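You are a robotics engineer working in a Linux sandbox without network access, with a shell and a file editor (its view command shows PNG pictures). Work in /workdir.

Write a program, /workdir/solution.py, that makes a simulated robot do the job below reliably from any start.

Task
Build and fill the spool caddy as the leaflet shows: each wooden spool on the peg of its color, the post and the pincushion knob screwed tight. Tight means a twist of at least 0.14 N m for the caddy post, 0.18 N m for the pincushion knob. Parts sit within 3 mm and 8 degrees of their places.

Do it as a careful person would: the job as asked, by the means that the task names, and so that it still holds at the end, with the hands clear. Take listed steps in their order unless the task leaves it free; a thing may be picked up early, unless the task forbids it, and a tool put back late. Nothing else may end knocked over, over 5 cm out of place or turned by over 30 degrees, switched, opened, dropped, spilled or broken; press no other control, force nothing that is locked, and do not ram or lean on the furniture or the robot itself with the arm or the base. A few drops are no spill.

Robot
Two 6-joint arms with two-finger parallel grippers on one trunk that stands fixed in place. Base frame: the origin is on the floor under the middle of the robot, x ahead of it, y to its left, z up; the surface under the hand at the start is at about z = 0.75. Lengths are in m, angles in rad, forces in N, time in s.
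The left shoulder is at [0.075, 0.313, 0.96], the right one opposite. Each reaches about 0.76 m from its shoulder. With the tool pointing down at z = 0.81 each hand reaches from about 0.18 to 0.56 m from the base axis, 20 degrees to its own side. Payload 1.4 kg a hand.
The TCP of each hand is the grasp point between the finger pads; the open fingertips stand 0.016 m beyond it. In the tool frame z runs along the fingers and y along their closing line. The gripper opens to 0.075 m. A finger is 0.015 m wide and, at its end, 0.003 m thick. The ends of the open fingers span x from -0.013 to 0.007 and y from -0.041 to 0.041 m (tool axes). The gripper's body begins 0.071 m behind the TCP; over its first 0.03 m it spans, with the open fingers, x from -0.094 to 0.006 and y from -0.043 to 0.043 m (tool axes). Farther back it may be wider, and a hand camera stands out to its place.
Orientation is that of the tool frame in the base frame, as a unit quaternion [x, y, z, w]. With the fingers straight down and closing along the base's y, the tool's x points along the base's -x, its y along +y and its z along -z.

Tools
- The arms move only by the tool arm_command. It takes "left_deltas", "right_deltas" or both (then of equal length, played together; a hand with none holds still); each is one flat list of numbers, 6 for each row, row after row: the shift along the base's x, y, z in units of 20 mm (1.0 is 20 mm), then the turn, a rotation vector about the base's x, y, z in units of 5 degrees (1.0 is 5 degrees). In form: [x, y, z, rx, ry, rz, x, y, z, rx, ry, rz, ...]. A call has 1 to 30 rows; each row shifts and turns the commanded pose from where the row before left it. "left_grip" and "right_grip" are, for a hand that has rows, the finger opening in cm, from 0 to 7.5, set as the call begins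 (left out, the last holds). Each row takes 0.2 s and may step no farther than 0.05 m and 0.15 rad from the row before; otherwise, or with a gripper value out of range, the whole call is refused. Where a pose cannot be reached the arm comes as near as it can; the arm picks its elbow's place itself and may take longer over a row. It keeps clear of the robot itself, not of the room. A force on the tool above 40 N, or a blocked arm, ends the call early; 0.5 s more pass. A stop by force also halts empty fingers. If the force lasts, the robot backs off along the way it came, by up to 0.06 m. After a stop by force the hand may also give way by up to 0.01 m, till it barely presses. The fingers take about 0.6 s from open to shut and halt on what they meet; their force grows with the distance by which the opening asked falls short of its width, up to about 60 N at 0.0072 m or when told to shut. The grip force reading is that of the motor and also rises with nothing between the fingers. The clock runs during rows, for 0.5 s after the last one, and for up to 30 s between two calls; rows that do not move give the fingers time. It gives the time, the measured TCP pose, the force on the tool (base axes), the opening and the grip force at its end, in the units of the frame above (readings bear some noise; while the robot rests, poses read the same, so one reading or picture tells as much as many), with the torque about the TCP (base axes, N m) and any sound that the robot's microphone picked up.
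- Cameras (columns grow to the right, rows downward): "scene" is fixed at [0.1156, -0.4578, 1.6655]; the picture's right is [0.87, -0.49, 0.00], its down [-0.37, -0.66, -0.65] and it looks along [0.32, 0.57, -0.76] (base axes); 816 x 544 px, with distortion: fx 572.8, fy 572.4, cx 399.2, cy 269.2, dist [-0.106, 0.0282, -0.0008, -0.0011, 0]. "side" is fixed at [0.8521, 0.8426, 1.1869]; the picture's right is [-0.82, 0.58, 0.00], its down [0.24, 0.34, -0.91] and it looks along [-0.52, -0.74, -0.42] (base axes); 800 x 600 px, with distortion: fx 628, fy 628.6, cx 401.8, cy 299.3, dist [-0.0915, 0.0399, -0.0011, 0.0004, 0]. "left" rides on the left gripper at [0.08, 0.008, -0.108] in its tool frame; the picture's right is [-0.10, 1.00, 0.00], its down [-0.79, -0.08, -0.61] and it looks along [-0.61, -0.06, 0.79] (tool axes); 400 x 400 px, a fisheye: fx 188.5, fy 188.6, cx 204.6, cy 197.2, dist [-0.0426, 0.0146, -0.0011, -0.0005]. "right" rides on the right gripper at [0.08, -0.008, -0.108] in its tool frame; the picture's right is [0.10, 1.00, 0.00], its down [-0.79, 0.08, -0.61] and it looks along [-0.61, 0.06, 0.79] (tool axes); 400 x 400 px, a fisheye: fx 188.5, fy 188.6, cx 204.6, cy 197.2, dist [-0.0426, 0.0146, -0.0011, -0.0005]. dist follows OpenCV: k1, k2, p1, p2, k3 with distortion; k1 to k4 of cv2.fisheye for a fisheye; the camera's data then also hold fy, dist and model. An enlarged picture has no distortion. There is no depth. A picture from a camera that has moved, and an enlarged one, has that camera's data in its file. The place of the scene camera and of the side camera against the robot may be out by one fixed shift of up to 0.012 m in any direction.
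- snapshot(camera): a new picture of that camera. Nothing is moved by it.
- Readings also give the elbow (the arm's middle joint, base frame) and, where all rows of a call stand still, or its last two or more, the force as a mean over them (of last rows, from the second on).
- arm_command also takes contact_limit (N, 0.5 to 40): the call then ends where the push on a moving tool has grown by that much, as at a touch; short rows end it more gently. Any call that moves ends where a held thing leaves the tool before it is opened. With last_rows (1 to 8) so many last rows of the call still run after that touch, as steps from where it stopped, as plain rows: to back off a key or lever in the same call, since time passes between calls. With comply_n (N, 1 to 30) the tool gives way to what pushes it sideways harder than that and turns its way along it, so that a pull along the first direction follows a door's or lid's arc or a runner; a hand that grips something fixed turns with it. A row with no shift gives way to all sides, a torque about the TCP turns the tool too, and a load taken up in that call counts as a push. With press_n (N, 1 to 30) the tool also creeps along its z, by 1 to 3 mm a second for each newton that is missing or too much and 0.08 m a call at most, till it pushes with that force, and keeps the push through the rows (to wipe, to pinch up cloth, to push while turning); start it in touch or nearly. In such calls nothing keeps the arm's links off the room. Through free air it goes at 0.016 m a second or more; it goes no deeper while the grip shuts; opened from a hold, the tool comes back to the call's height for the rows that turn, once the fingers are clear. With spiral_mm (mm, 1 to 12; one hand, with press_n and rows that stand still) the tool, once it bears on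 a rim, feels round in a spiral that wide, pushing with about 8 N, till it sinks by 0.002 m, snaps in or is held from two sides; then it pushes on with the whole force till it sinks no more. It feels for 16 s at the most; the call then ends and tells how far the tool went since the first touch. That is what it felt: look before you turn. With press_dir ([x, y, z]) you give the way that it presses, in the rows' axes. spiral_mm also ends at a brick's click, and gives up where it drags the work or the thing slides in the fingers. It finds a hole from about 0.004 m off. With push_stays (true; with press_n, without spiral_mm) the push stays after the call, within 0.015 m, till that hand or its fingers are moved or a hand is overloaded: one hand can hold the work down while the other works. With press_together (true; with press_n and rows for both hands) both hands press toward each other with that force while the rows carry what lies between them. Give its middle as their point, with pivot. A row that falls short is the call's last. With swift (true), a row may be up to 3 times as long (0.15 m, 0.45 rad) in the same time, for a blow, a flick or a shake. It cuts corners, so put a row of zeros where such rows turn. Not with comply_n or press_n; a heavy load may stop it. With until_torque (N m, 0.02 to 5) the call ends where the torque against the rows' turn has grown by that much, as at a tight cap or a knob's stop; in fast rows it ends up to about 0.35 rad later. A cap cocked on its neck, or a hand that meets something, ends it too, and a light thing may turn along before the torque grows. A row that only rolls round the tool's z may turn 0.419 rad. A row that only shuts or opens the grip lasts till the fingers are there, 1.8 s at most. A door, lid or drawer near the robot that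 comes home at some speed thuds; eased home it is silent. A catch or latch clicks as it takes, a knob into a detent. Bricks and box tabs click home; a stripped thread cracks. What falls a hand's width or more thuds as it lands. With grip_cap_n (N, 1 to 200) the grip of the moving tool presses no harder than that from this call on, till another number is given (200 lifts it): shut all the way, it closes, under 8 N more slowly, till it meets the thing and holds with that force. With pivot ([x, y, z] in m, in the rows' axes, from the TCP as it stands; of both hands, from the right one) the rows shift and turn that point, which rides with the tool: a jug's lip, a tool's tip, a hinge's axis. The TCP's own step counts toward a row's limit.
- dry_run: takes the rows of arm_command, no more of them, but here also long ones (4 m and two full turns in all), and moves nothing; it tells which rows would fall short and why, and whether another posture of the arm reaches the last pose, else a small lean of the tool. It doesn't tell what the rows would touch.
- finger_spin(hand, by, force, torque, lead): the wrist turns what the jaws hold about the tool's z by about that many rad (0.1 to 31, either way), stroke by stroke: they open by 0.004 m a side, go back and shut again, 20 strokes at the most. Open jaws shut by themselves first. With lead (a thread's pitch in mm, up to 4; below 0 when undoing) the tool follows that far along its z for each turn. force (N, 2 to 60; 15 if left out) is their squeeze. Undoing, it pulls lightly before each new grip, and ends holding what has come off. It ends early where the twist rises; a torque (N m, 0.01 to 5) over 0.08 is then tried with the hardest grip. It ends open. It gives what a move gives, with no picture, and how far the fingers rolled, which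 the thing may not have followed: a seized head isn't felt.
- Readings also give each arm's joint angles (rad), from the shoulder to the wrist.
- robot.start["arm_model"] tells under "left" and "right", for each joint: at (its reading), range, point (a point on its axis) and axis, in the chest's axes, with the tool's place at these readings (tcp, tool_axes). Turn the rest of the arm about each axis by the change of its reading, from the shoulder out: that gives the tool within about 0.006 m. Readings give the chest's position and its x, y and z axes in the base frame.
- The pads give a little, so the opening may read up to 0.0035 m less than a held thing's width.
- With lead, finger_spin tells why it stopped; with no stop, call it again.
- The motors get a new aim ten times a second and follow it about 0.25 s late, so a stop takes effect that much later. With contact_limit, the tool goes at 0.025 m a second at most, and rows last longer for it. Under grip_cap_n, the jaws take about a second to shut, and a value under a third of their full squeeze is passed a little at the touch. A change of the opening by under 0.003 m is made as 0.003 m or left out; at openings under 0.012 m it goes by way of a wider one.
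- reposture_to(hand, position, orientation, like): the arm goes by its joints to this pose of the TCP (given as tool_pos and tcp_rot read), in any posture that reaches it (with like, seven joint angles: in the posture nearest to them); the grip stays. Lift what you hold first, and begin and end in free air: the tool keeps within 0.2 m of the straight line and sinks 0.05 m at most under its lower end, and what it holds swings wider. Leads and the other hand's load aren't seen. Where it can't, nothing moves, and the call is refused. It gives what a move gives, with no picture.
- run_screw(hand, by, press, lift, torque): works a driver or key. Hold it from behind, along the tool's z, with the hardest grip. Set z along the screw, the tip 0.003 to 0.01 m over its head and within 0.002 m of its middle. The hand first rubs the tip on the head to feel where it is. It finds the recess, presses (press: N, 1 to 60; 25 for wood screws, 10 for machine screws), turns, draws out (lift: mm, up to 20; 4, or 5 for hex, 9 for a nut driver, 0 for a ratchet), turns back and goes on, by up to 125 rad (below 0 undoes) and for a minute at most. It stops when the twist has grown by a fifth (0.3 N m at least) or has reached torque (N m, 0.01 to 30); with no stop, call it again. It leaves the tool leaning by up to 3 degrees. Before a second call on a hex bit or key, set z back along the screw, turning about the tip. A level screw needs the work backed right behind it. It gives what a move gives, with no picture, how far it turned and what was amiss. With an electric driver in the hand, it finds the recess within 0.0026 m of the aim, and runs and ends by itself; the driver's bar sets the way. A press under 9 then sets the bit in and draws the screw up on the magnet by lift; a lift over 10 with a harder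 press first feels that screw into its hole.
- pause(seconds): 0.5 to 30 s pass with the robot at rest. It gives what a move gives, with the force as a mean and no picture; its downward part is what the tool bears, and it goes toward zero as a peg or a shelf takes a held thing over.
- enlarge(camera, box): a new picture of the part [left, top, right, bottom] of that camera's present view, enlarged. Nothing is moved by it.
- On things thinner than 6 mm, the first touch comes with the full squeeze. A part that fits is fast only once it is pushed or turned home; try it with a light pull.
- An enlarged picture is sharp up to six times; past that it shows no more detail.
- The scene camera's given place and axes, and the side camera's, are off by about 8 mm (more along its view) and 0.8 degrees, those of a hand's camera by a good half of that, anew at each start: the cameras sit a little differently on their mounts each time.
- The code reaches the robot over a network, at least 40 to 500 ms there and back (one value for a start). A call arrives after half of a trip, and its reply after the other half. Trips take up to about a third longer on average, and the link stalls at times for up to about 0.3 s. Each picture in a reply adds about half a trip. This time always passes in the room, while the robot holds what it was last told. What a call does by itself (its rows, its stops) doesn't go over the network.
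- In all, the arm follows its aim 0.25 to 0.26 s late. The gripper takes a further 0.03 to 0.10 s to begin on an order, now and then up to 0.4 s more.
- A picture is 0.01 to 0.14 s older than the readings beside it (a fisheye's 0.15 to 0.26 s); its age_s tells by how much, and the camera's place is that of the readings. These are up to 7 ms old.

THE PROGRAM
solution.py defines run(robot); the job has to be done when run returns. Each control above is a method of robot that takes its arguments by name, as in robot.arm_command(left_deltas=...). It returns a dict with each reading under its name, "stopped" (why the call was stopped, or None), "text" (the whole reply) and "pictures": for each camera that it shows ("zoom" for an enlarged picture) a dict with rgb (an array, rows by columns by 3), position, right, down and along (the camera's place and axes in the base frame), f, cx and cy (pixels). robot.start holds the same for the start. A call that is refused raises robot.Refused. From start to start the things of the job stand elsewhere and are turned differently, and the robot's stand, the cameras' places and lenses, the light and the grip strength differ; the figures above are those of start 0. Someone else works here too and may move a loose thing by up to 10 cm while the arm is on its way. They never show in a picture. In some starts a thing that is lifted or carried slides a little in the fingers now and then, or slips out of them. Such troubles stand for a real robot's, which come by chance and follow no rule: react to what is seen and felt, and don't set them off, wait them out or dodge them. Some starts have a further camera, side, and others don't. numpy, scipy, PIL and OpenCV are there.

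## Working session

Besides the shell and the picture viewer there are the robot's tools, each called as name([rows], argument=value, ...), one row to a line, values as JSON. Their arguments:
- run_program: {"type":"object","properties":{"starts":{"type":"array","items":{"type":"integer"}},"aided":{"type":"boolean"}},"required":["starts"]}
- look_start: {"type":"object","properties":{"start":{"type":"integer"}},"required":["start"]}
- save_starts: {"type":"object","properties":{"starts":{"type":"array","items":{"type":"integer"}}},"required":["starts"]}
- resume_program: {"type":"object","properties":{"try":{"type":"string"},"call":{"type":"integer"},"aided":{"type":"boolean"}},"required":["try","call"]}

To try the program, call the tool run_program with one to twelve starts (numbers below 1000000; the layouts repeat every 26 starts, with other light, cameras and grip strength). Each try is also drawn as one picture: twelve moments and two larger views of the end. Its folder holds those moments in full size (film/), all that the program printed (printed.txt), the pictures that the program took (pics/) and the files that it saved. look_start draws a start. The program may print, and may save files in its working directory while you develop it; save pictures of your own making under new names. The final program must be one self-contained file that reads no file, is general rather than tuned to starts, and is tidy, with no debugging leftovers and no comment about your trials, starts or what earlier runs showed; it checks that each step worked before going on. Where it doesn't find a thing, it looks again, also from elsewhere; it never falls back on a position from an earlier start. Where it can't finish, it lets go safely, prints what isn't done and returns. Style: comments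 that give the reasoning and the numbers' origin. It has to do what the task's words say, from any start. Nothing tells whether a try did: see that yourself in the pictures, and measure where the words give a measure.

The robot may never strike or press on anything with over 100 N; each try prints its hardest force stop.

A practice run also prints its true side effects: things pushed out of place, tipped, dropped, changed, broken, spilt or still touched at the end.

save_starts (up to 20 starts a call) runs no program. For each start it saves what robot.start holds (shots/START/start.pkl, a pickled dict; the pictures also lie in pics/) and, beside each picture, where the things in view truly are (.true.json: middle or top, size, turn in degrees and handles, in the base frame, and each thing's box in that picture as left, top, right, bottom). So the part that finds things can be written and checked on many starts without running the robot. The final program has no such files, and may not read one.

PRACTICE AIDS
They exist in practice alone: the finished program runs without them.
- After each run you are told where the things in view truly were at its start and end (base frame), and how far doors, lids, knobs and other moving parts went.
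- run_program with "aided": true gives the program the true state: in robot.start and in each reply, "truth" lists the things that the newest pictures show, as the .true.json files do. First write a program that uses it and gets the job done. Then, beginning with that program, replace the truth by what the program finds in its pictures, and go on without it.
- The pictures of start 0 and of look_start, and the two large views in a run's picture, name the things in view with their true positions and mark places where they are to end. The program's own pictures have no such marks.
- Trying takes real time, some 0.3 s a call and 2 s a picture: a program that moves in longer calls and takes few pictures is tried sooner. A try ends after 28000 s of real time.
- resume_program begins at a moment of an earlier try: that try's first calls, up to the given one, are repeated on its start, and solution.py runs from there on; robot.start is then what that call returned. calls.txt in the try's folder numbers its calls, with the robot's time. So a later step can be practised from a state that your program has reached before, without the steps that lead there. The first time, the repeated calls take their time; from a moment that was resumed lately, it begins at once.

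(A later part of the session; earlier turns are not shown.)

```bash
cd /workdir && cat src/35_finding.py src/40_arm.py src/50_rig.py
```

```text
# ---------------------------------------------------------------------------------------------
# Finding things in pictures without knowing where they are.
# ---------------------------------------------------------------------------------------------

def level_map(view, image, centre, count, cell, z):
    """A picture laid flat on the level z, count cells each way from centre: places, values, in sight."""
    steps = np.arange(-count, count + 1) * cell
    places = np.stack(np.meshgrid(centre[0] + steps, centre[1] + steps, [z], indexing='ij'), -1)[:, :, 0]
    pixels = view.project(places)
    shown = view.shows(pixels)
    return places, sample(image, pixels) * shown, shown


def ring_of_colours(view, near, radius, z):
    """The base's rough pose within radius of near, by the ring of colours on the level z, or None."""
    cell, rim = 4 * MM, 17      # the ring's radius is 17 cells
    count, discs = int(radius / cell), {}
    for colour in PEG_COLOURS[:-1]:
        places, patch, _ = level_map(view, view.likeness(colour), near, count + rim, cell, z)
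        # A disc is a round patch with none of its colour around it.
        discs[colour] = cv2.GaussianBlur(patch, (0, 0), 2.0) - cv2.GaussianBlur(patch, (0, 0), 6.0)
    most, T = 0.5, None
    for yaw in np.arange(0, 360, 6) * DEG:
        votes = 0
        for colour, disc in discs.items():
            i, j = rim + np.round(turn(2, yaw)[:2, :2] @ PEGS[colour] * MM / cell).astype(int)
            votes = votes + np.minimum(disc[i:i + 2 * count + 1, j:j + 2 * count + 1], 0.3)
        i, j = np.unravel_index(votes.argmax(), votes.shape)
        if votes[i, j] > most:
            most, T = votes[i, j], shift(*places[i + rim, j + rim, :2], TABLE) @ turn(2, yaw)
    return T


def find_base(view, near, radius):
    """The fit of the empty base within radius of near, or None. The camera's pose may be degrees off."""
    T = ring_of_colours(view, near, radius, TABLE + 0.02)
    if T is None:
        return None
    # The middles of the discs bring the tilt near enough for the edges to take over.
    seen = []
    for colour in PEG_COLOURS[:-1]:
        peg = np.r_[PEGS[colour] * MM, 0.02]
        places, patch, _ = level_map(view, view.likeness(colour), carry(T, peg[None])[0], 12, 2 * MM, TABLE + 0.02)
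        if (patch > 0.2).sum() > 100:       # half a disc
            seen.append((peg, view.project(places[patch > 0.2].mean(0))))
    if len(seen) >= 3:
        pegs, middles = map(np.array, zip(*seen))
        scatter = 1.5 * MM * view.scale(T[:3, 3])

        def misfit(step):
            return np.r_[(view.project(carry(nudged(T, step), pegs)) - middles).ravel() / scatter, step / np.repeat([0.02, 0.07], 3)]
        T = nudged(T, least_squares(misfit, np.zeros(6), loss='soft_l1', x_scale=0.01).x)
    fit = Fit([(view, BASE)], T, doubt(0.02, 0.1), reaches=(10, 8, 6, 4, 3, 2, 2))
    return fit if fit.support > 0.4 else None


def find_leaflet(views, base):
    """The pose of the leaflet's foot. It stands behind the base and is paler than what is around it."""
    yaw, behind, aside = grid(heading_of(base[:3, 3]) + np.arange(-90, 91, 3) * DEG, np.arange(0.08, 0.22, 0.01), np.arange(-0.12, 0.121, 0.01))
    poses = shift(*base[:3, 3]) @ turn(2, yaw) @ shift(behind, aside)
    points, tangents, _ = LEAFLET.edges(None, 0.03)
    outward = np.cross(SHEET[:3, 2], tangents)
    paler = 0
    for view in views:
        inside, outside = (view.project(carry(poses, points + side * 0.01 * outward)) for side in (-1, 1))
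        pale = view.blurred(1.0).min(2)
        paler = paler + (np.clip(sample(pale, inside) - sample(pale, outside), -30, 30) * view.shows(inside) * view.shows(outside)).mean(1)
    flat = doubt((0.01, 0.01, 0.002), (0.01, 0.01, 0.05))
    fit = Fit([(view, LEAFLET) for view in views], poses[paler.argmax()], flat, reaches=(8, 6, 4, 3, 2))
    return on_table(fit.T) if fit.support > 0.3 else None


def find_boards(views, base):
    """The poses of the boards around the base: squares of their wood's colour."""
    cell, count = 4 * MM, 140
    maps = [level_map(view, view.likeness('board'), base[:3, 3], count, cell, TABLE + BOARD_HEIGHT) for view in views]
    wood = np.float32(sum(m[1] for m in maps) / np.maximum(sum(m[2] for m in maps), 1))
    yaws = np.arange(0, 90, 3) * DEG
    places = np.stack(np.mgrid[-40:41, -40:41], -1) * cell
    squares = [np.abs(places @ turn(2, yaw)[:2, :2]).max(2) / BOARD_HALF for yaw in yaws]
    fill = np.array([cv2.filter2D(wood, -1, (s < 1) / (s < 1).sum() - (abs(s - 1.1) < 0.1) / (abs(s - 1.1) < 0.1).sum()) for s in squares])
    places, boards = maps[0][0], []
    while fill.max() > 0.2:
        k, i, j = np.unravel_index(fill.argmax(), fill.shape)
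        boards.append(shift(*places[i, j, :2], TABLE) @ turn(2, yaws[k]))
        fill[:, length(places - places[i, j]) < 1.8 * BOARD_HALF] = 0
    return boards


def sightings(view, kind, centre, radius):
    """Where within radius of centre a part of this kind may be: patches of its colour, clearest first."""
    likeness = view.likeness(kind.colour)
    if kind.colour == 'white':
        # The table is of the same tint, but darker.
        pale = view.rgb.min(2)
        around = cv2.medianBlur(pale, 2 * min(int(0.04 * view.scale(centre)), 60) + 1)
        likeness = likeness * np.float32(np.clip((pale / (around + 1.0) - 1.08) / 0.12, 0, 1))
    cell = 1.5 * MM
    places, likeness, _ = level_map(view, likeness, centre, int(radius / cell), cell, TABLE + 0.018)
    size = 0.6 * kind.shape.radius / cell
    patches = cv2.GaussianBlur(likeness, (0, 0), size) - 0.7 * cv2.GaussianBlur(likeness, (0, 0), 2.5 * size)
    found = []
    while len(found) < 3 and patches.max() > 0.05:
        found.append(places.reshape(-1, 3)[patches.argmax()])
        patches[length(places - found[-1]) < 2 * kind.shape.span] = 0
    return found


def convincing(view, kind, fit, others=()):
    """Whether a fit shows enough of the part's edges, and its colour where that should be."""
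    spots = colour_spots(view, kind.shape, fit.T, others).get(kind.colour, ())
    return fit.support > kind.support and fit.seen > 15 and len(spots) > 5 and sample(view.likeness(kind.colour), spots).mean() > 0.3


def refit(view, kind, T, radius, others=(), angle=0.1):
    """The fit of a part that is known to within radius, or None if it is not there."""
    T, _ = slide(view, kind.shape, T, radius, others)
    fit = Fit([(view, kind.shape)], T, doubt(0.006, angle), others)
    return fit if convincing(view, kind, fit, others) else None


def recognise(view, kind, near, radius, others=()):
    """The fit of a part that stands, lies or leans with its middle within radius of near, or None."""
    shape = kind.shape

    def tried(middle, heading, tilt, radius):
        T, agreement = slide(view, shape, shape.placed(middle, heading, tilt), radius, others, stride=4)
        return agreement, shape.middle(T), heading, tilt

    def best(trials):
        return max(trials, key=lambda trial: trial[0])

    # Headings are so fine that a part's ends are at most 4 mm from where they are tried.
    step = min(8 * MM / shape.span, 30 * DEG)
    headings = np.arange(0, np.pi / 2, step) if kind is TIER_KIND else [0.0]
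    fit = refit(view, kind, shape.placed(*best(tried(near, heading, 0, radius) for heading in headings)[1:]), 2 * MM, others)
    if fit and fit.support > kind.support + 0.2 or kind is TIER_KIND:
        return fit
    fits = [fit]
    for tilt in (30, 60, 90) if kind.either_end else (90,) if kind is POST_KIND else (45, 85, 125):
        # Opposite leanings look much alike, so both halves of the compass are followed up.
        for half in (0, np.pi):
            trial = best(tried(near, half + heading, tilt * DEG, radius) for heading in np.arange(0, np.pi, step))
            for size in step * np.array([0.5, 0.4, 0.2]):
                trial = best(tried(trial[1], trial[2] + i * size, trial[3] + j * size, 3 * MM) for i, j in zip(*grid((0, -1, 1), (0, -1, 1))))
            fits.append(refit(view, kind, shape.placed(*trial[1:]), 2 * MM, others))
    return max(filter(None, fits), key=lambda fit: fit.support, default=None)

# ---------------------------------------------------------------------------------------------
# The arms. Lengths are those of robot.start["arm_model"]. Joints are counted alike for both
# arms: yaw, three pitches, wrist yaw and roll, all zero with the upper arm upright and the
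# forearm and fingers pointing ahead.
# ---------------------------------------------------------------------------------------------

SHOULDER_OUT, UPPER_ARM, FOREARM, WRIST_LINK = 0.02, 0.264, (0.245, 0.06), 0.0741
WRIST_TO_TOOL = shift(x=0.1662, z=-0.044) @ turn(1, np.pi / 2)
# The arm's ranges less a margin. The elbow stays 20 degrees short of straight: near full
# stretch the robot's own solver hunts, and the hand wanders by centimetres.
JOINT_LOW = np.array([-1.9, -1.45, -0.98, -1.47, -1.35, -1.98])
JOINT_HIGH = np.array([1.9, 1.98, 1.35, 1.47, 1.35, 1.98])
# Friction and play make a joint stop short, by an amount that repeats only if it always arrives
# slowly and from the same side. So exact moves begin at this offset from their goal: about 13 mm
# above it, with the sideways shifts of shoulder and wrist cancelling.
LEAD_IN = np.array([0.012, -0.028, -0.012, 0.032, -0.03, 0.024])

# The motors act as springs (N m/rad); with these figures the force read is the force asked, to 2 N.
STIFFNESS = np.array([80.0, 80.0, 80.0, 10.0, 10.0, 10.0])
PAD = shift(z=0.010)        # the middle of what the pads bear on, in the tool frame
WIDEST = 0.075


def hand_balls(opening):
    """The hand as balls (x, y, z, radius) in the tool frame, in clusters of eight.

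    Fingers follow their outline; body and camera are as the task gives them.
    """
    z, across, outer = grid([16, 12, 7, 2, -4, -12, -21, -31, -42, -55, -69], np.linspace(0, 1, 4), [0, 1])
    flare = np.interp(z, [-71, -20.9, 12.15, 16], [-85, -34.7, -8.9, 3])
    thickness = np.interp(z, [-71, -40.9, -12.4, 14.1, 16], [24, 19.4, 7.8, 3, 2])
    fingers = both_fingers(np.c_[6 + across * (flare - 6), outer * thickness, z] * MM, opening)
    fingers = np.c_[np.vstack(fingers), np.tile(np.clip(0.06 * (2 - z), 0, 4), 2) * MM]
    z, around = grid([-95, -135], np.arange(8) * np.pi / 4)
    body = np.c_[-44 + 28 * np.cos(around), 28 * np.sin(around), z, 24 + 0 * z]
    camera_and_wrist = [(82, 0, -110, 22), (60, 0, -112, 12), (42, 0, -112, 12), (24, 0, -112, 12),
                        (-44, 0, -166, 45), (-44, 0, -190, 45), (-44, 0, -215, 45), (-44, 0, -240, 45)]
    return np.r_[fingers, np.r_[body, camera_and_wrist] * MM]


def links(q, mount):
    """Frames of the six joints, then the tool's pose."""
    q = np.moveaxis(q, -1, 0)
    steps = (turn(2, q[0]), shift(x=SHOULDER_OUT) @ turn(1, q[1]), shift(z=UPPER_ARM) @ turn(1, q[2]),
             shift(x=FOREARM[0], z=FOREARM[1]) @ turn(1, q[3]), shift(x=WRIST_LINK) @ turn(2, q[4]),
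             turn(0, q[5]), WRIST_TO_TOOL)
    frames = [pose(position=mount)]
    for step in steps:
        frames.append(frames[-1] @ step)
    return frames[1:]


def joints_for(T, mount):
    """Joints that put the tool at T with the elbow up; a straight elbow where T is out of reach."""
    wrist = T @ inverse(WRIST_TO_TOOL)
    x, y, z = np.moveaxis(wrist[..., :3, 3] - mount, -1, 0)
    yaw = np.arctan2(y, x)
    wrist = turn(2, -yaw) @ wrist
    side, pitch = np.arcsin(np.clip(wrist[..., 1, 0], -1, 1)), np.arctan2(-wrist[..., 2, 0], wrist[..., 0, 0])
    wrist = turn(2, -side) @ turn(1, -pitch) @ wrist
    x, z = np.hypot(x, y) - SHOULDER_OUT - WRIST_LINK * np.cos(pitch), z + WRIST_LINK * np.sin(pitch)
    span, forearm = np.hypot(x, z), np.hypot(*FOREARM)
    shoulder = np.arctan2(x, z) - np.arccos(np.clip((span ** 2 + UPPER_ARM ** 2 - forearm ** 2) / (2 * span * UPPER_ARM), -1, 1))
    both = np.arctan2(FOREARM[1], FOREARM[0]) - np.arctan2(z - UPPER_ARM * np.cos(shoulder), x - UPPER_ARM * np.sin(shoulder))
    return np.stack([yaw, shoulder, both - shoulder, wrap(pitch - both), side,
                     np.arctan2(wrist[..., 2, 1], wrist[..., 1, 1])], -1)


def gravity_load(q):
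    """Torque of the arm's weight on each joint (N m), from rough masses; only its trend matters."""
    frames = links(q, np.zeros(3))
    places = [frame[..., :3, 3] for frame in frames]
    lumps = [(1.47, (places[1] + places[2]) / 2), (0.98, (places[2] + places[3]) / 2), (0.47, (places[3] + places[4]) / 2),
             (0.4, places[4]), (0.7, carry(frames[6], np.array([[-0.03, 0, -0.09]]))[..., 0, :])]
    load = np.zeros(np.shape(q))
    for joint, axis in ((1, 1), (2, 1), (3, 1), (4, 2), (5, 0)):
        moment = sum(mass * np.cross(place - places[joint], -9.81 * UP) for mass, place in lumps[joint - 1:])
        load[..., joint] = (moment * frames[joint][..., :3, axis]).sum(-1)
    return load


def camera_pose(picture):
    axes = np.array([picture['right'], picture['down'], picture['along']], float).T
    return pose(Rotation.from_matrix(axes).as_matrix(), picture['position'])


class Arm:
    """One arm: what its motors read, how its links truly stand, and what it was last told.

    A joint truly stands at reading + offset + sag * load - play * way, where way is the sign of
    its last motion, and the whole arm stands a little askew. Friction leaves the reading short of
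    the command by lag. The figures below are typical ones; calibration and use refine them.
    """

    def __init__(self, name, start):
        self.name, self.side = name, 1 if name == 'left' else -1
        self.mount = np.array([0.06, 0.3 * self.side, 0.96])
        self.offset, self.sag = np.zeros(6), np.array([0, 0.75, 1.4, 5.5, 7.0, 0]) * 1e-3
        self.play = np.array([3.0, 1.3, 0.4, 0.7, 1.9, 1.0]) * 1e-3
        self.askew = np.eye(4)
        self.lag = np.array([[-3.5, -16, -20, -15, -13, -11], [3.5, 20, 12, 12, 13, 11]]) * 1e-3
        self.way = np.ones(6)
        self.note(start)
        self.told, self.goal = self.read(self.q), self.q
        self.camera_read = inverse(self.told) @ camera_pose(start['pictures'][name])
        self.camera = self.camera_read      # its true place on the hand, once that is measured
        self.grip = self.opening
        # At home the hand is drawn back and high, out of the other's way, and its camera overlooks the table.
        home = pose(position=self.mount) @ turn(2, 0.45 * self.side) @ shift(0.24, 0, 0.08)
        self.home = joints_for(home @ tool_facing(-0.9 * self.side, 28 * DEG), self.mount)

    def note(self, reply):
        rotation = Rotation.from_quat(reply[self.name + '_tcp_rot']).as_matrix()
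        self.q = joints_for(pose(rotation, reply[self.name + '_tool_pos']), self.mount)
        self.opening, self.force, self.moment = (np.array(reply[self.name + key]) for key in ('_opening', '_force', '_moment'))

    def read(self, q):
        return links(q, self.mount)[-1]

    def bent(self, q):
        return q + self.offset + self.sag * gravity_load(q)

    def true(self, q):
        return self.askew @ self.read(self.bent(q))

    @property
    def now(self):
        """The reading with the play taken out: what goals are given in."""
        return self.q - self.play * self.way

    @property
    def tool(self):
        return self.true(self.now)

    def solve(self, T):
        q = joints_for(inverse(self.askew) @ T, self.mount) - self.offset
        return q - self.sag * gravity_load(q)

    def margin(self, q):
        """How far (rad) the tightest joint is inside its range."""
        return np.minimum(q - JOINT_LOW, JOINT_HIGH - q).min(-1)

    def motion(self, q, point):
        """How a point that rides with the tool shifts and turns for each joint (6 joints x 6)."""
        rider = inverse(self.true(q)) @ pose(position=point)
        return between(self.true(q) @ rider, self.true(q + 1e-4 * np.eye(6)) @ rider) / 1e-4

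    def pressing(self, goals, point, force):
        """These goals, overdrawn so that the springs press straight down at point with this force."""
        return np.array([q - force * self.motion(q, point)[:, 2] / STIFFNESS for q in goals])

    def hulls(self):
        """Convex pieces that hold the arm as it stands, fingers first."""
        frames = self.askew @ np.array(links(self.bent(self.now), self.mount))
        root = np.array([(7, 20, -71), (7, 0, -71), (-85, 0, -71)]) * MM
        pieces = [carry(frames[6], finger) for finger in both_fingers(np.r_[FINGER, root], self.opening)]
        around = np.arange(16) * np.pi / 4
        body = np.c_[-0.044 + 0.052 * np.cos(around), 0.052 * np.sin(around), np.repeat([-0.071, -0.19], 8)]
        camera = np.r_[ball(self.camera[:3, 3], 0.025), ball(-0.11 * UP, 0.015)]
        joints = [ball(frame[:3, 3], 0.065) for frame in frames[[0, 2, 3, 4]]]
        return pieces + [np.r_[a, b] for a, b in zip(joints, joints[1:])] + [carry(frames[6], body), carry(frames[6], camera)]

    def line(self, T, speed=0.08, start=None):
        """Goals, one a row (0.2 s), that take the tool straight to T."""
        begin = self.true(self.goal) if start is None else start
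        step = between(begin, T)
        count = int(max(length(step[:3]) / speed, length(step[3:]) / (5 * speed)) / 0.2) + 1
        return self.solve(nudged(begin, np.arange(1, count + 1)[:, None] / count * step))

    def sweep(self, q, start=None):
        """Goals that take the joints evenly to q, at the pace that a row allows."""
        begin = self.goal if start is None else start
        tools = self.read(np.linspace(begin, q, 21))
        steps = between(tools[:-1], tools[1:])
        count = int(20 * max(length(steps[:, :3]).max() / 0.036, length(steps[:, 3:]).max() / 0.115)) + 1
        return np.linspace(begin, q, count + 1)[1:]

    def commands(self, goals, rests):
        """Poses to command, from the last one on: each joint is led by its lag and play."""
        path = np.vstack([self.goal, goals])
        commands = []
        for i, q in enumerate(goals):
            # A joint is turned round only for a motion that is worth it.
            ahead = path[i + 1:i + 6] - path[i]
            back = ((q - path[i]) * self.way < 0) & ((ahead * self.way).min(0) < -0.001)
            self.way = np.where(back, -self.way, self.way)
            commands.append(q + self.way * self.play + np.where(self.way > 0, self.lag[1], self.lag[0]))
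        told = [self.told]
        for T in self.read(np.array(commands)):
            step = between(told[-1], T)
            count = int(max(length(step[:3]) / 0.049, length(step[3:]) / 0.147)) + 1
            told += list(nudged(told[-1], np.arange(1, count + 1)[:, None] / count * step))
        self.goal, self.told = goals[-1], told[-1]
        return np.array(told + [self.told] * rests)

    def learn_lag(self, led):
        """After a lead-in through free air, what is left between command and reading is the lag."""
        side, joints = (self.way > 0).astype(int), np.arange(6)
        left = joints_for(self.told, self.mount) - self.q
        self.lag[side, joints] += 0.6 * led * np.clip(left - self.lag[side, joints], -0.012, 0.012)



# ---------------------------------------------------------------------------------------------
# The robot as a whole: moving and taking pictures.
# ---------------------------------------------------------------------------------------------

def raw_pixels(lens, slopes):
    """Where rays with these slopes (x/z, y/z) fall in a camera's own, distorted picture."""
    r = np.maximum(length(slopes), 1e-9)[:, None]
    k = lens.get('dist', np.zeros(2))
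    angle = np.arctan(r) if lens.get('model') == 'fisheye' else np.minimum(r, 1.2)
    return slopes / r * angle * (1 + k[0] * angle ** 2 + k[1] * angle ** 4) * lens['f'] + [lens['cx'], lens['cy']]


class Rig:
    def __init__(self, robot):
        self.robot = robot
        self.arms = [Arm(name, robot.start) for name in ('left', 'right')]
        self.lenses = robot.start['pictures']
        self.fixed = {name: camera_pose(lens) for name, lens in self.lenses.items() if name in ('scene', 'side')}
        self.cameras = [arm.name for arm in self.arms] + list(self.fixed)

    def call(self, tool, **arguments):
        try:
            reply = getattr(self.robot, tool)(**arguments)
        except self.robot.Refused as refusal:
            raise Trouble(f'{tool} was refused: {refusal}') from refusal
        for arm in self.arms:
            arm.note(reply)
        return reply

    def move(self, arm, goals=None, grip=None, settle=2):
        """Runs the arm through these goals and rests for settle rows; grip is the opening (m) from the start on."""
        told = arm.commands(np.array([arm.goal] if goals is None else goals), settle)
        rows = between(told[:-1], told[1:]) / np.repeat([0.02, 5 * DEG], 3)
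        if grip is not None:
            arm.grip = float(np.clip(grip, 0, WIDEST))
        for part in np.array_split(rows, (len(rows) + 29) // 30):
            order = {arm.name + '_deltas': part.ravel().tolist()}
            if grip is not None:
                order[arm.name + '_grip'], grip = 100 * arm.grip, None
            reply = self.call('arm_command', **order)
            if reply['stopped'] or 'out of reach' in reply['text']:
                self.regain(arm)
                raise Trouble(f"the {arm.name} arm was stopped: {reply['stopped'] or 'it cannot go on that way'}")

    def regain(self, arm):
        """Rows count from the last command, which is unknown after a stop; so give a known one."""
        arm.goal, arm.told = arm.now, shift(z=0.005) @ arm.read(arm.q)
        self.call('reposture_to', hand=arm.name, position=arm.told[:3, 3].tolist(),
                  orientation=Rotation.from_matrix(arm.told[:3, :3]).as_quat().tolist())

    def arrive(self, arm, q, before=(), led=np.ones(6), grip=None):
        """Goes through the goals in before and comes to rest at q, the joints in led by the lead-in."""
        via = q + led * LEAD_IN
        self.move(arm, [*before, *arm.sweep(via, before[-1] if len(before) else None), via, *np.linspace(via, q, 4)[1:]], grip)
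        arm.learn_lag(led)

    def camera(self, name):
        return self.fixed[name] if name in self.fixed else next(arm.tool @ arm.camera for arm in self.arms if arm.name == name)

    def enlarge(self, name, T, points):
        """An enlarged picture that holds these points, from the camera now at T."""
        local = carry(inverse(T), points)
        slopes = np.clip(local[:, :2] / np.maximum(local[:, 2:], 0.02), -1.3, 1.3)
        (x0, y0), (x1, y1) = slopes.min(0), slopes.max(0)
        corners = raw_pixels(self.lenses[name], np.array([(x0, y0), (x0, y1), (x1, y0), (x1, y1)]))
        size = np.array(self.lenses[name]['rgb'].shape[1::-1])
        low = np.clip([corners[:2, 0].max(), corners[::2, 1].max()], 0, size)
        high = np.clip([corners[2:, 0].min(), corners[1::2, 1].min()], 0, size)
        half = np.maximum(high - low, size / 5.5) / 2       # past six times a picture only gets blurred
        middle = np.clip((low + high) / 2, half, size - half)
        box = [int(round(edge)) for edge in np.r_[middle - half, middle + half]]
        return self.robot.enlarge(camera=name, box=box)['pictures']['zoom']

    def look(self, name, points):
        """A view of these points, with the arms masked where they are in front of them."""
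        picture = self.enlarge(name, self.camera(name), points)
        for arm in self.arms:
            if arm.name == name:
                # The picture's pose is a finer and later reading of the joints than the last reply.
                arm.q = joints_for(camera_pose(picture) @ inverse(arm.camera_read), arm.mount)
        view = View(picture, self.camera(name))
        middle = points.mean(0)
        for arm in self.arms:
            for piece in arm.hulls()[:2] if arm.name == name else arm.hulls():
                depths = (piece - view.eye) @ view.T[:3, 2]
                if arm.name == name:
                    view.cover(piece, 3)
                elif depths.min() > 0.02 and length(piece - view.eye).min() < length(middle - view.eye):
                    view.cover(piece, int(2 * MM * view.scale(middle)) + 1)
        return view
```

```bash
cd /workdir && cat src/55_world.py src/60_planning.py dev/log.py; grep -rl "def watch_base" /workdir | head
```

```text
# ---------------------------------------------------------------------------------------------
# What is known about the table and the things on it.
# ---------------------------------------------------------------------------------------------

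@dataclass(eq=False)
class Seat:
    """Where a part belongs on its host: the pose there, and how far up the peg reaches from that."""
    host: 'Thing'
    T: np.ndarray
    peg: float

    @property
    def pose(self):
        return self.host.T @ self.T


@dataclass(eq=False)
class Thing:
    kind: Kind
    seats: list = ()            # the seats that it may take
    T: np.ndarray = None        # None while it is not known where it is
    seat: Seat = None           # the seat that it has taken
    press: float = 0.0          # for a part with a thread: the push (N) under which it is tightened
    tight: bool = False

    @property
    def done(self):
        return self.seat is not None and (self.tight or not self.press)


def distances(points, solid):
    """Signed distances to a cylinder (pose, (radius, half height)) or a box (pose, three half sides)."""
    T, half = solid
    local = np.abs((points - T[:3, 3]) @ T[:3, :3])
    if len(half) == 2:
        local = np.stack([np.hypot(local[..., 0], local[..., 1]), local[..., 2]], -1)
    return length(np.maximum(local - half, 0)) + np.minimum((local - half).max(-1), 0)


def gaps(poses, balls, solids, within):
    """For each pose of a body made of balls, its gap to each solid; within for those that are farther."""
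    clusters = balls.reshape(-1, 8, 4)
    middles = clusters[..., :3].mean(1)
    reach = (length(clusters[..., :3] - middles[:, None]) + clusters[..., 3]).max(1)
    middles = carry(poses, middles)
    found = np.full((len(poses), len(solids)), within)
    for k, solid in enumerate(solids):
        i, j = np.nonzero(distances(middles, solid) - reach < within)
        if len(i):
            np.minimum.at(found[:, k], i, (distances(carry(poses[i], clusters[j, :, :3]), solid) - clusters[j, :, 3]).min(1))
    return found


def solids_of(kind, T):
    return [(T @ shift(x, y, (low + high) / 2), (r, (high - low) / 2)) for x, y, r, low, high in np.array(kind.bulk) * MM]


def balls_of(kind, T):
    """A part as rings of balls, in the frame that T is given in."""
    bulk = np.array(kind.bulk) * MM
    piece, level, around = grid(np.arange(len(bulk)), [0, 0.5, 1], np.arange(8) * np.pi / 4)
    x, y, r, low, high = bulk[piece].T
    return np.c_[carry(T, np.c_[x + 0.9 * r * np.cos(around), y + 0.9 * r * np.sin(around), low + level * (high - low)]), 0.1 * r]


class World:
    def __init__(self):
        self.base = base = Thing(BASE_KIND)
        # The base slips on the table at about 0.2 N m, and 0.055 N m later for each newton on it. Turned
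        # until it slips under these pushes, either thread gets about 0.35 N m, twice what is asked.
        self.post = Thing(POST_KIND, [Seat(base, shift(z=0.02), 0.0138)], press=3.0)
        self.tier = tier = Thing(TIER_KIND, [Seat(base, shift(z=0.0997), 0.0299)])
        self.knob = Thing(KNOB_KIND, [Seat(tier, shift(z=0.0177), 0.0122)], press=2.0)
        spools = [Thing(SPOOL_KINDS[colour], [Seat(base, shift(*PEGS[colour] * MM, 0.0201), 0.0293)])
                  for colour in ('green', 'yellow', 'orange', 'red', 'white', 'purple', 'blue')]
        pins = [Seat(tier, shift(*pin * MM, 0.0068), 0.014) for pin in PINS]
        # In the order of the leaflet's steps.
        self.parts = [self.post, *spools, tier, self.knob, *[Thing(BOBBIN_KIND, pins[:3]) for _ in range(3)], Thing(THIMBLE_KIND, pins[3:])]
        self.boards, self.leaflet = [], None

    def things(self, *without):
        return [thing for thing in (self.base, *self.parts) if thing.T is not None and thing not in without]

    def shapes(self, *without):
        return [(thing.kind.shape, thing.T) for thing in self.things(*without)]

    def free_seats(self, part):
        return [seat for seat in part.seats if not any(other.seat is seat for other in self.parts)]

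    def riding(self, host):
        """The host and all that is seated on it."""
        return [host] + [rider for part in self.parts if part.seat and part.seat.host is host for rider in self.riding(part)]

    def follow(self, host, T):
        """Takes in that the base or the tier is now at T; the tier turns on its own, but shifts with the base."""
        move, spin = pose(position=(T - host.T)[:3, 3] * [1, 1, 0]), about(host.T[:3, 3], turn(2, yaw_of(T) - yaw_of(host.T)))
        for thing in self.riding(self.base):
            thing.T = move @ (spin if thing in self.riding(host) else np.eye(4)) @ thing.T

    def ground(self, points):
        """Height of the table or board under these points."""
        heights = np.full(points.shape[:-1], TABLE)
        for board in self.boards:
            heights[np.abs((points - board[:3, 3]) @ board[:3, :2]).max(-1) < BOARD_HALF] = TABLE + BOARD_HEIGHT
        return heights

    def solids(self, *without):
        """All that a hand has to miss. Tops count 1 mm low, since a fingertip may graze them."""
        solids = [(shift(z=TABLE - 0.501), (2.0, 2.0, 0.5)),
                  (shift(z=TABLE), (0.15, 0.5, 0.24)),      # the beam that the arms stand on
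                  (shift(y=1.2), (2.0, 0.5, 2.0)), (shift(y=-1.2), (2.0, 0.5, 2.0))]        # furniture beside the table
        solids += [(board, (BOARD_HALF, BOARD_HALF, BOARD_HEIGHT - MM)) for board in self.boards]
        if self.leaflet is not None:
            solids.append((self.leaflet @ SHEET @ shift(z=-0.1), SHEET_HALF + [0.002, 0.002, 0.101]))
        return solids + [solid for thing in self.things(*without) for solid in solids_of(thing.kind, thing.T)]

    def settled(self, kind, T, eye):
        """A part's measured pose, put right by what is known: it stands straight and on the ground."""
        shape, axis = kind.shape, T[:3, 2] * (-1 if kind.either_end and T[2, 2] < 0 else 1)
        tilt, middle = np.arccos(np.clip(axis[2], -1, 1)), shape.middle(T)
        T = shape.placed(middle, yaw_of(T)) if tilt < 7 * DEG else shape.placed(middle, heading_of(axis), tilt)
        rims, sight = carry(T, shape.rims), unit(middle - eye)
        above = (rims[:, 2] - self.ground(rims)).min()
        # One picture tells least about the distance, so that is what gives way.
        return pose(position=sight * above / -sight[2]) @ T if abs(above) < 4 * MM and sight[2] < -0.3 else T


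# ---------------------------------------------------------------------------------------------
# Planning: many hand poses are tried in thought, and the least strained and cramped one is taken.
# Costs are in points: about 1 for a plain move, above 4 for an awkward one, inf for none.
# ---------------------------------------------------------------------------------------------

HOVER = 0.045       # the hand looks from this high above a grasp: the fingertips clear a spool's top
HEADINGS, PITCHES = np.arange(0, 360, 10) * DEG, np.arange(-45, 71, 5) * DEG
LET_GO = 0.009      # how much wider than a part the fingers open to leave it


@dataclass
class Grasp:
    arm: Arm
    tool: np.ndarray
    held: np.ndarray        # the part's pose in the tool frame
    width: float
    opening: float
    cost: float


@dataclass
class Step:
    """Carry a part to goal, which is a seat's pose or a free spot; or first turn the caddy clockwise by spin."""
    grasp: Grasp
    goal: np.ndarray
    cost: float
    seat: Seat = None
    spin: float = 0.0


def ways_to_take(kind, T):
    """Families of grasps with level fingers: (tools, the part's poses once gripped, widths, costs, girth)."""
    shape, middle, tilt, leaning = kind.shape, kind.shape.middle(T), tilt_of(T), heading_of(T[:3, 2])
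    heights, widths = np.array(kind.grips).T * MM
    girth, grips = kind.girth * MM, np.arange(len(heights))
    if tilt < 15 * DEG:
        grip, heading, pitch = grid(grips, HEADINGS, PITCHES)
        turned = shape.placed(middle, heading)
        yield turned @ shift(z=heights[grip]) @ tool_facing(0, pitch) @ inverse(PAD), T if kind is TIER_KIND else turned, widths[grip], 0.15 * grip, girth
        return
    flat = abs(tilt - np.pi / 2) < 12 * DEG
    grip, end, back, pitch = grid(grips, [0, 1][:1 + kind.either_end], [0, np.pi], PITCHES)
    lying = shape.placed(middle, leaning + np.pi * end, np.where(end, np.pi - tilt, tilt))
    points = (lying @ shift(z=heights[grip]))[:, :3, 3]
    # A part that lies flat may be taken askew: it swings into line as the fingers close.
    for skew in np.array([0, -20, 20, -40, 40] if flat else [0]) * DEG:
        tools = pose(position=points) @ tool_facing(leaning + back + skew, pitch) @ inverse(PAD)
        yield tools, about(points, turn(2, skew)) @ lying, widths[grip], 0.15 * grip + 3 * abs(skew), girth / np.cos(skew) + 0.03 * abs(np.tan(skew))
    if flat and kind.either_end:
        side, pitch = grid([-np.pi / 2, np.pi / 2], PITCHES)
        tools = pose(position=middle + 0.002 * UP) @ tool_facing(leaning + side, pitch) @ inverse(PAD)
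        yield tools, T, shape.height + 0 * pitch, 0.5, shape.height


class Planner:
    def __init__(self, world, arms):
        self.world, self.arms = world, arms
        self.dice, self.whim = np.random.default_rng(0), 0.0        # after a failure, whim brings other grasps up

    def solids(self, arm, *without):
        """The world's solids and the other hand, at home; the robot keeps its hands well apart."""
        other = next(other for other in self.arms if other is not arm)
        return self.world.solids(*without) + [(other.true(other.home) @ shift(-0.02, 0, -0.11), (0.13, 0.15))]

    def strain(self, arm, tools):
        """Cost of the postures. Near a joint's end or with a twisted wrist the arm is least exact."""
        costs = np.full(len(tools), np.inf)
        near = np.nonzero(arm.margin(joints_for(tools, arm.mount)) > -0.15)[0]
        q = arm.solve(tools[near])
        margin = np.minimum(arm.margin(q), arm.margin(arm.solve(shift(z=HOVER) @ tools[near])))
        costs[near] = np.where(margin > 0.02, 1.5 * np.clip(1 - margin / 0.25, 0, 1) ** 2 + np.abs(q[:, 4:]) @ [0.4, 0.15], np.inf)
        return costs

    def cramp(self, tools, opening, solids, own=(), rises=(0, 0.012, 0.026, HOVER)):
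        """Cost of coming straight down to these poses: each solid nearer than 9 mm counts; own only bar the way."""
        poses = (shift(z=np.array(rises))[:, None] @ tools).reshape(-1, 4, 4)
        gap = gaps(poses, hand_balls(opening), [*own, *solids], 9 * MM).reshape(len(rises), len(tools), -1).min(0)
        ground = np.array([len(half) == 3 and T[2, 2] > 0.99 for T, half in solids])
        costs = (1 - gap[:, len(own):] / (9 * MM)) ** 2 @ np.where(ground, 0.3, 2.5)
        return np.where(gap.min(1) > 0.5 * MM, costs, np.inf)

    def blindness(self, arm, tools, points, solids):
        """Cost of the camera's view of these points: how many stretches of the sight line are barred."""
        eyes = (tools @ arm.camera)[:, :3, 3]
        line = eyes[:, None] + np.linspace(0.2, 0.85, 8)[:, None] * (points - eyes)[:, None]
        return 1.5 * np.any([distances(line, solid).min(1) < 2 * MM for solid in solids], 0)

    def grasps(self, part, T):
        """For each arm and each way that the part can sit in its hand, the best grasp at T."""
        best = {}
        for arm in self.arms:
            solids, own = self.solids(arm, part), solids_of(part.kind, T)
            for tools, gripped, widths, liking, girth in ways_to_take(part.kind, T):
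                helds, costs = inverse(tools) @ gripped, self.strain(arm, tools) + liking + self.whim * self.dice.random(len(tools))
                able = np.nonzero(costs < np.inf)[0]
                if not len(able):
                    continue
                costs[able] += 0.5 * self.blindness(arm, shift(z=HOVER) @ tools[able], part.kind.shape.middle(T), solids)
                # The hand comes down within 2 mm; less room than 7 mm a side is a last resort.
                for room, dislike in ((0.014, 0.0), (0.007, 1.5)):
                    opening = min(girth + room, WIDEST)
                    for i, cost in zip(able, costs[able] + dislike + self.cramp(tools[able], opening, solids, own)):
                        key = arm, np.round(helds[i] * 300).astype(int).tobytes()
                        if cost < (best[key].cost if key in best else np.inf):
                            best[key] = Grasp(arm, tools[i], helds[i], widths[i], opening, cost)
        return list(best.values())

    def carrying(self, part, grasps, goal, seat=None, yaws=HEADINGS):
        """The best step that sets the part down at goal, turned about the vertical by one of yaws; or None."""
        yaws = np.arange(4) * np.pi / 2 if seat and part.kind is TIER_KIND else np.array(yaws)
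        goals, best = about(part.kind.shape.middle(goal), turn(2, yaws)) @ goal, None
        for arm in self.arms:
            own = [grasp for grasp in grasps if grasp.arm is arm]
            if not own:
                continue
            which, yaw = grid(np.arange(len(own)), np.arange(len(yaws)))
            tools = goals[yaw] @ inverse(np.array([grasp.held for grasp in own]))[which]
            costs = self.strain(arm, tools) + np.array([grasp.cost for grasp in own])[which] + self.whim * self.dice.random(len(tools))
            if seat:
                # At a pitch near 40 degrees the camera has the best view of part and peg.
                costs += 1.2 * np.abs(np.arctan2(-tools[:, 2, 0], -tools[:, 2, 2]) - 40 * DEG)
            solids, order = self.solids(arm, part), np.argsort(costs)
            for batch in np.array_split(order, len(order) // 100 + 1):
                batch = batch[costs[batch] < (best.cost if best else np.inf)]
                if not len(batch):
                    break
                opening = max(own[k].width for k in which[batch]) + LET_GO
                totals = costs[batch] + self.cramp(tools[batch], opening, solids)
                if seat:
                    lift = (seat.peg + 0.004) * UP
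                    totals += self.blindness(arm, pose(position=lift) @ tools[batch], goal[:3, 3] + lift, solids)
                if totals.min() < (best.cost if best else np.inf):
                    i = batch[totals.argmin()]
                    best = Step(own[which[i]], goals[yaw[i]], totals.min(), seat)
        return best

    def seating(self, part, grasps, limit):
        """The step that seats the part for less than limit, if need be after a turn of the caddy; or None."""
        world = self.world
        base, seats = world.base.T, world.free_seats(part)
        turnable = world.post.tight and length(seats[0].T[:2, 3]) > 0 and grasps
        for spin in np.arange(0, 360 if turnable else 1, 45) * DEG:
            world.follow(world.base, base @ turn(2, -spin))
            steps = [self.carrying(part, grasps, seat.pose, seat) for seat in seats]
            world.follow(world.base, base)
            step = min(filter(None, steps), key=lambda step: step.cost, default=None)
            if step and step.cost < limit:
                step.spin = spin
                return step
        return None

    def spots(self, part, rotation):
        """Poses at which a part turned like this can rest on flat, free ground, nearest to the base first."""
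        world, shape = self.world, part.kind.shape
        points = np.stack(grid(np.arange(0.24, 0.7, 0.045), np.arange(-0.45, 0.6, 0.045), [TABLE]), -1)
        # The table's edges are not known; close to the base and the boards it is sure to be there.
        away = length(points - world.base.T[:3, 3])
        sure = np.any([away < 0.27] + [length(points - board[:3, 3]) < 0.16 for board in world.boards], 0)
        points = points[sure][np.argsort(away[sure])]
        body = carry(pose(rotation), shape.rims - shape.height / 2 * UP)
        reach = length(body[:, :2]).max()
        around = world.ground(points[:, None] + (reach + 0.008) * turn(2, HEADINGS)[:, :3, 0])
        points[:, 2] = around[:, 0]
        room = np.min([distances(points + 0.015 * UP, solid) for solid in world.solids(part)[1:] if len(solid[1]) == 2 or solid[1][2] > 0.1], 0)
        points = points[(np.ptp(around, axis=1) == 0) & (room > reach + 0.03)]
        return pose(rotation, points - body[:, 2].min() * UP) @ shift(z=-shape.height / 2)

    def staging(self, part, grasps, goals, onward):
        """The step to one of these resting poses that is best, counting the step that onward finds from there."""
        options = []
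        for goal in goals:
            step = self.carrying(part, grasps, goal)
            following = step and onward(step.goal)
            if following:
                step.cost += following.cost + following.spin
                options.append(step)
                if len(options) == 5:
                    break
        return min(options, key=lambda step: step.cost, default=None)

    def fetching(self, part, grasps, limit):
        """For a part that lies beyond a grasp that stands it up: the step that lays it down better."""
        lying, options = turn(1, np.pi / 2)[:3, :3], []
        for goal in self.spots(part, lying):
            middle = part.kind.shape.middle(goal)
            standing = shift(*middle[:2], self.world.ground(middle))
            for arm in self.arms:
                # Close to an arm and in line with it, the hand can lean back as well as forward.
                toward = middle - arm.mount
                if length(toward[:2]) < 0.42 and len(options) < 8:
                    for swing in np.array([0, 180, -40, 40, 140, 220]) * DEG:
                        T = part.kind.shape.placed(middle, heading_of(toward) + swing, np.pi / 2)
                        step = self.carrying(part, grasps, T, yaws=[0.0])
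                        if step:
                            there = self.grasps(part, T)
                            direct = self.seating(part, there, limit)
                            following = direct or self.carrying(part, there, standing)
                            if following:
                                step.cost += following.cost + (0 if direct else 3)
                                options.append(step)
                                break
        return min(options, key=lambda step: step.cost, default=None)

    def next_step(self, part, limit):
        """The next step toward the part's seat: straight there, or by way of a spot where it is taken anew."""
        grasps = self.grasps(part, part.T)
        for limit in (limit, 2 * limit, np.inf) if grasps else ():
            step = (self.seating(part, grasps, limit)
                    or self.staging(part, [grasp for grasp in grasps if grasp.cost < limit], self.spots(part, np.eye(3)),
                                    lambda T: self.seating(part, self.grasps(part, T), limit))
                    or tilt_of(part.T) > 15 * DEG and self.fetching(part, [grasp for grasp in grasps if grasp.cost < limit], limit))
            if step:
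                return step
        return None

    def aside(self, part, grasps):
        """The step that just sets the part down on a free spot, standing if it can; or None."""
        for rotation in (np.eye(3), turn(1, np.pi / 2)[:3, :3]):
            step = self.staging(part, grasps, self.spots(part, rotation), lambda T: Step(None, T, 0.0))
            if step:
                return step
        return None

    def turning(self, part):
        """The best grasp for turning a seated part clockwise, and how far one stroke from it can go."""
        kind, best = part.kind, (np.inf, None, 0.0)
        for arm in self.arms:
            for (height, width), pitch in ((grip, pitch) for grip in np.array(kind.grips) * MM for pitch in np.arange(30, 56, 5) * DEG):
                tools = pose(position=part.T[:3, 3] + height * UP) @ tool_facing(HEADINGS, pitch) @ inverse(PAD)
                costs = self.strain(arm, tools)
                able, opening = costs < np.inf, kind.girth * MM + 0.012
                if able.any():
                    costs[able] += self.cramp(tools[able], opening, self.solids(arm, part), solids_of(kind, part.T))
                for count in range(3, 12):
                    strokes = np.array([np.roll(costs, k) for k in range(count + 1)])
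                    # Long strokes save time; the thickest grip passes on the most torque.
                    totals = strokes.max(0) + 22 / count - 200 * width
                    i = totals.argmin()
                    if totals[i] < best[0]:
                        best = totals[i], Grasp(arm, tools[i], inverse(tools[i]) @ part.T, width, opening, totals[i]), count * 10 * DEG
        if best[1] is None:
            raise Trouble(f'no hand can turn the {kind.name}')
        return best[1:]

    def route(self, arm, T, load=None, floor=None):
        """Goals that take the hand, and its load (part, pose in the hand), up, across and down to T."""
        balls = np.r_[hand_balls(arm.opening), hand_balls(arm.grip)[:176]]
        solids = self.solids(arm, *load[:1]) if load else self.solids(arm)
        if load:
            balls = np.r_[balls, balls_of(load[0].kind, load[1])]
        if floor:
            solids.append((shift(z=floor - 0.5), (2.0, 2.0, 0.5)))
        ends, best = np.array([arm.true(arm.goal), T]), (np.inf, None)
        for rise, pull in zip(*grid([0, 0.03, 0.06, 0.1, 0.15, 0.22], [0, 0.06, 0.15])):
            if 4 * (rise + pull) > best[0]:
                continue
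            # Both ends are raised above the lower one's level, and drawn in toward the shoulder.
            lifts = np.maximum(ends[:, 2, 3].min() + rise - ends[:, 2, 3], 0)
            tops = pose(position=lifts[:, None] * UP - pull * unit((ends[:, :3, 3] - arm.mount) * [1, 1, 0])) @ ends
            up, down = arm.line(tops[0], 0.12), arm.line(T, 0.12, tops[1])
            goals = np.r_[up, arm.sweep(arm.solve(tops[1]), up[-1]), down]
            if arm.margin(goals).min() < min(arm.margin(arm.goal), 0) - 0.03:
                continue
            # The arm trails and cuts corners by up to 15 mm. Only at the very ends is it as exact as planned.
            poses = arm.true(np.linspace(np.r_[[arm.goal], goals[:-1]], goals, 3, axis=1)[:, 1:].reshape(-1, 6))
            wanted = np.minimum(0.6 * length(between(poses[:, None], ends) * np.repeat([1, 0.1], 3)).min(1) - 2 * MM, 0.025)
            short = np.maximum(wanted[:, None] - gaps(poses, balls, solids, 0.025), 0).max(0)
            cost = ((short / 0.012) ** 2).sum() + 4 * (rise + pull)
            if cost < best[0]:
                best = cost, goals, short.max()
        if best[1] is None or best[2] > 0.025:
            raise Trouble(f'the {arm.name} hand has no clear way')
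        return best[1]
import pickle, time, traceback, io, sys, builtins
np.set_printoptions(precision=2, suppress=True, linewidth=220)
class Logged:
    """Wraps the robot: records every call for offline replay."""
    def __init__(s, robot):
        s.r = robot; s.start = robot.start; s.Refused = robot.Refused; s.f = open('log.pkl', 'wb'); s.n = 0; s.truth = {}
        s.clock = robot.start['clock']; s.put('start', {}, robot.start)
    def put(s, name, k, r):
        r = dict(r); r['pictures'] = {c: {**p, 'rgb': cv2.imencode('.png', p['rgb'])[1]} for c, p in r.get('pictures', {}).items()}
        pickle.dump((name, k, r), s.f); s.f.flush(); s.clock = r.get('clock', s.clock); s.n += 1
        for t in r.get('truth', []): s.truth[t['name']] = t
    def __getattr__(s, name):
        def f(**k):
            try: r = getattr(s.r, name)(**k)
            except s.Refused as e:
                pickle.dump((name, k, {'refused': str(e)}), s.f); s.f.flush(); raise
            s.put(name, k, r); return r
        return f
_OUT = []
def say(*a):
    line = ' '.join(('%.2f' % x if isinstance(x, float) else str(x)) for x in a)
    if _OUT: _OUT[0].write('[%d %.0f] ' % (_OUT[1].n, _OUT[1].clock) + line + '\n'); _OUT[0].flush()
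    else: print(line)
def logged(main):
    def run(robot):
        if type(robot).__name__ == 'Replay': return main(robot)
        r = Logged(robot); _OUT[:] = [open('say.txt', 'w'), r]; t = time.time()
        try: main(r)
        except Exception: say(traceback.format_exc()); print(traceback.format_exc()[-700:])
        say('real time', time.time() - t)
    return run
def draw(view, items, k=2):
    im = cv2.resize(view.rgb[..., ::-1], None, fx=k, fy=k, interpolation=cv2.INTER_CUBIC)
    for shape, T in items:
        for u in visible_edges(view, shape, T, [i for i in items if i[1] is not T and hasattr(i[0], 'cast')], 5)[1]:
            cv2.circle(im, tuple(np.round(((u + 0.5) * k - 0.5) * 16).astype(int).tolist()), 14, (255, 255, 0), -1, cv2.LINE_AA, 4)
    return im


class _P(pickle.Pickler):
    def persistent_id(s, o):
        if o is s.robot: return 'robot'
        if isinstance(o, (type, Shape, type(say))) or isinstance(o, Shape):
            for k, v in globals().items():
                if v is o and k[0] != '_': return 'g:' + k
class _U(pickle.Unpickler):
    def persistent_load(s, k): return s.robot if k == 'robot' else globals()[k[2:]]
def save_state(robot, name, state):
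    with open('state_%s.pkl' % name, 'wb') as f:
        p = _P(f); p.robot = robot; p.dump(state)
    say('STATE', name, 'after call', robot.n - 1)
def load_state(robot, path):
    u = _U(open(path, 'rb')); u.robot = robot; return u.load()
/workdir/runs/014_start3/solution.py
/workdir/runs/014_start5/solution.py
/workdir/runs/014_start14/solution.py
/workdir/runs/016_start4/solution.py
/workdir/runs/008_start0/solution.py
/workdir/runs/014_start1/solution.py
/workdir/runs/014_start8/solution.py
/workdir/runs/010_start4/solution.py
/workdir/runs/014_start2/solution.py
/workdir/runs/013_start4/solution.py
```

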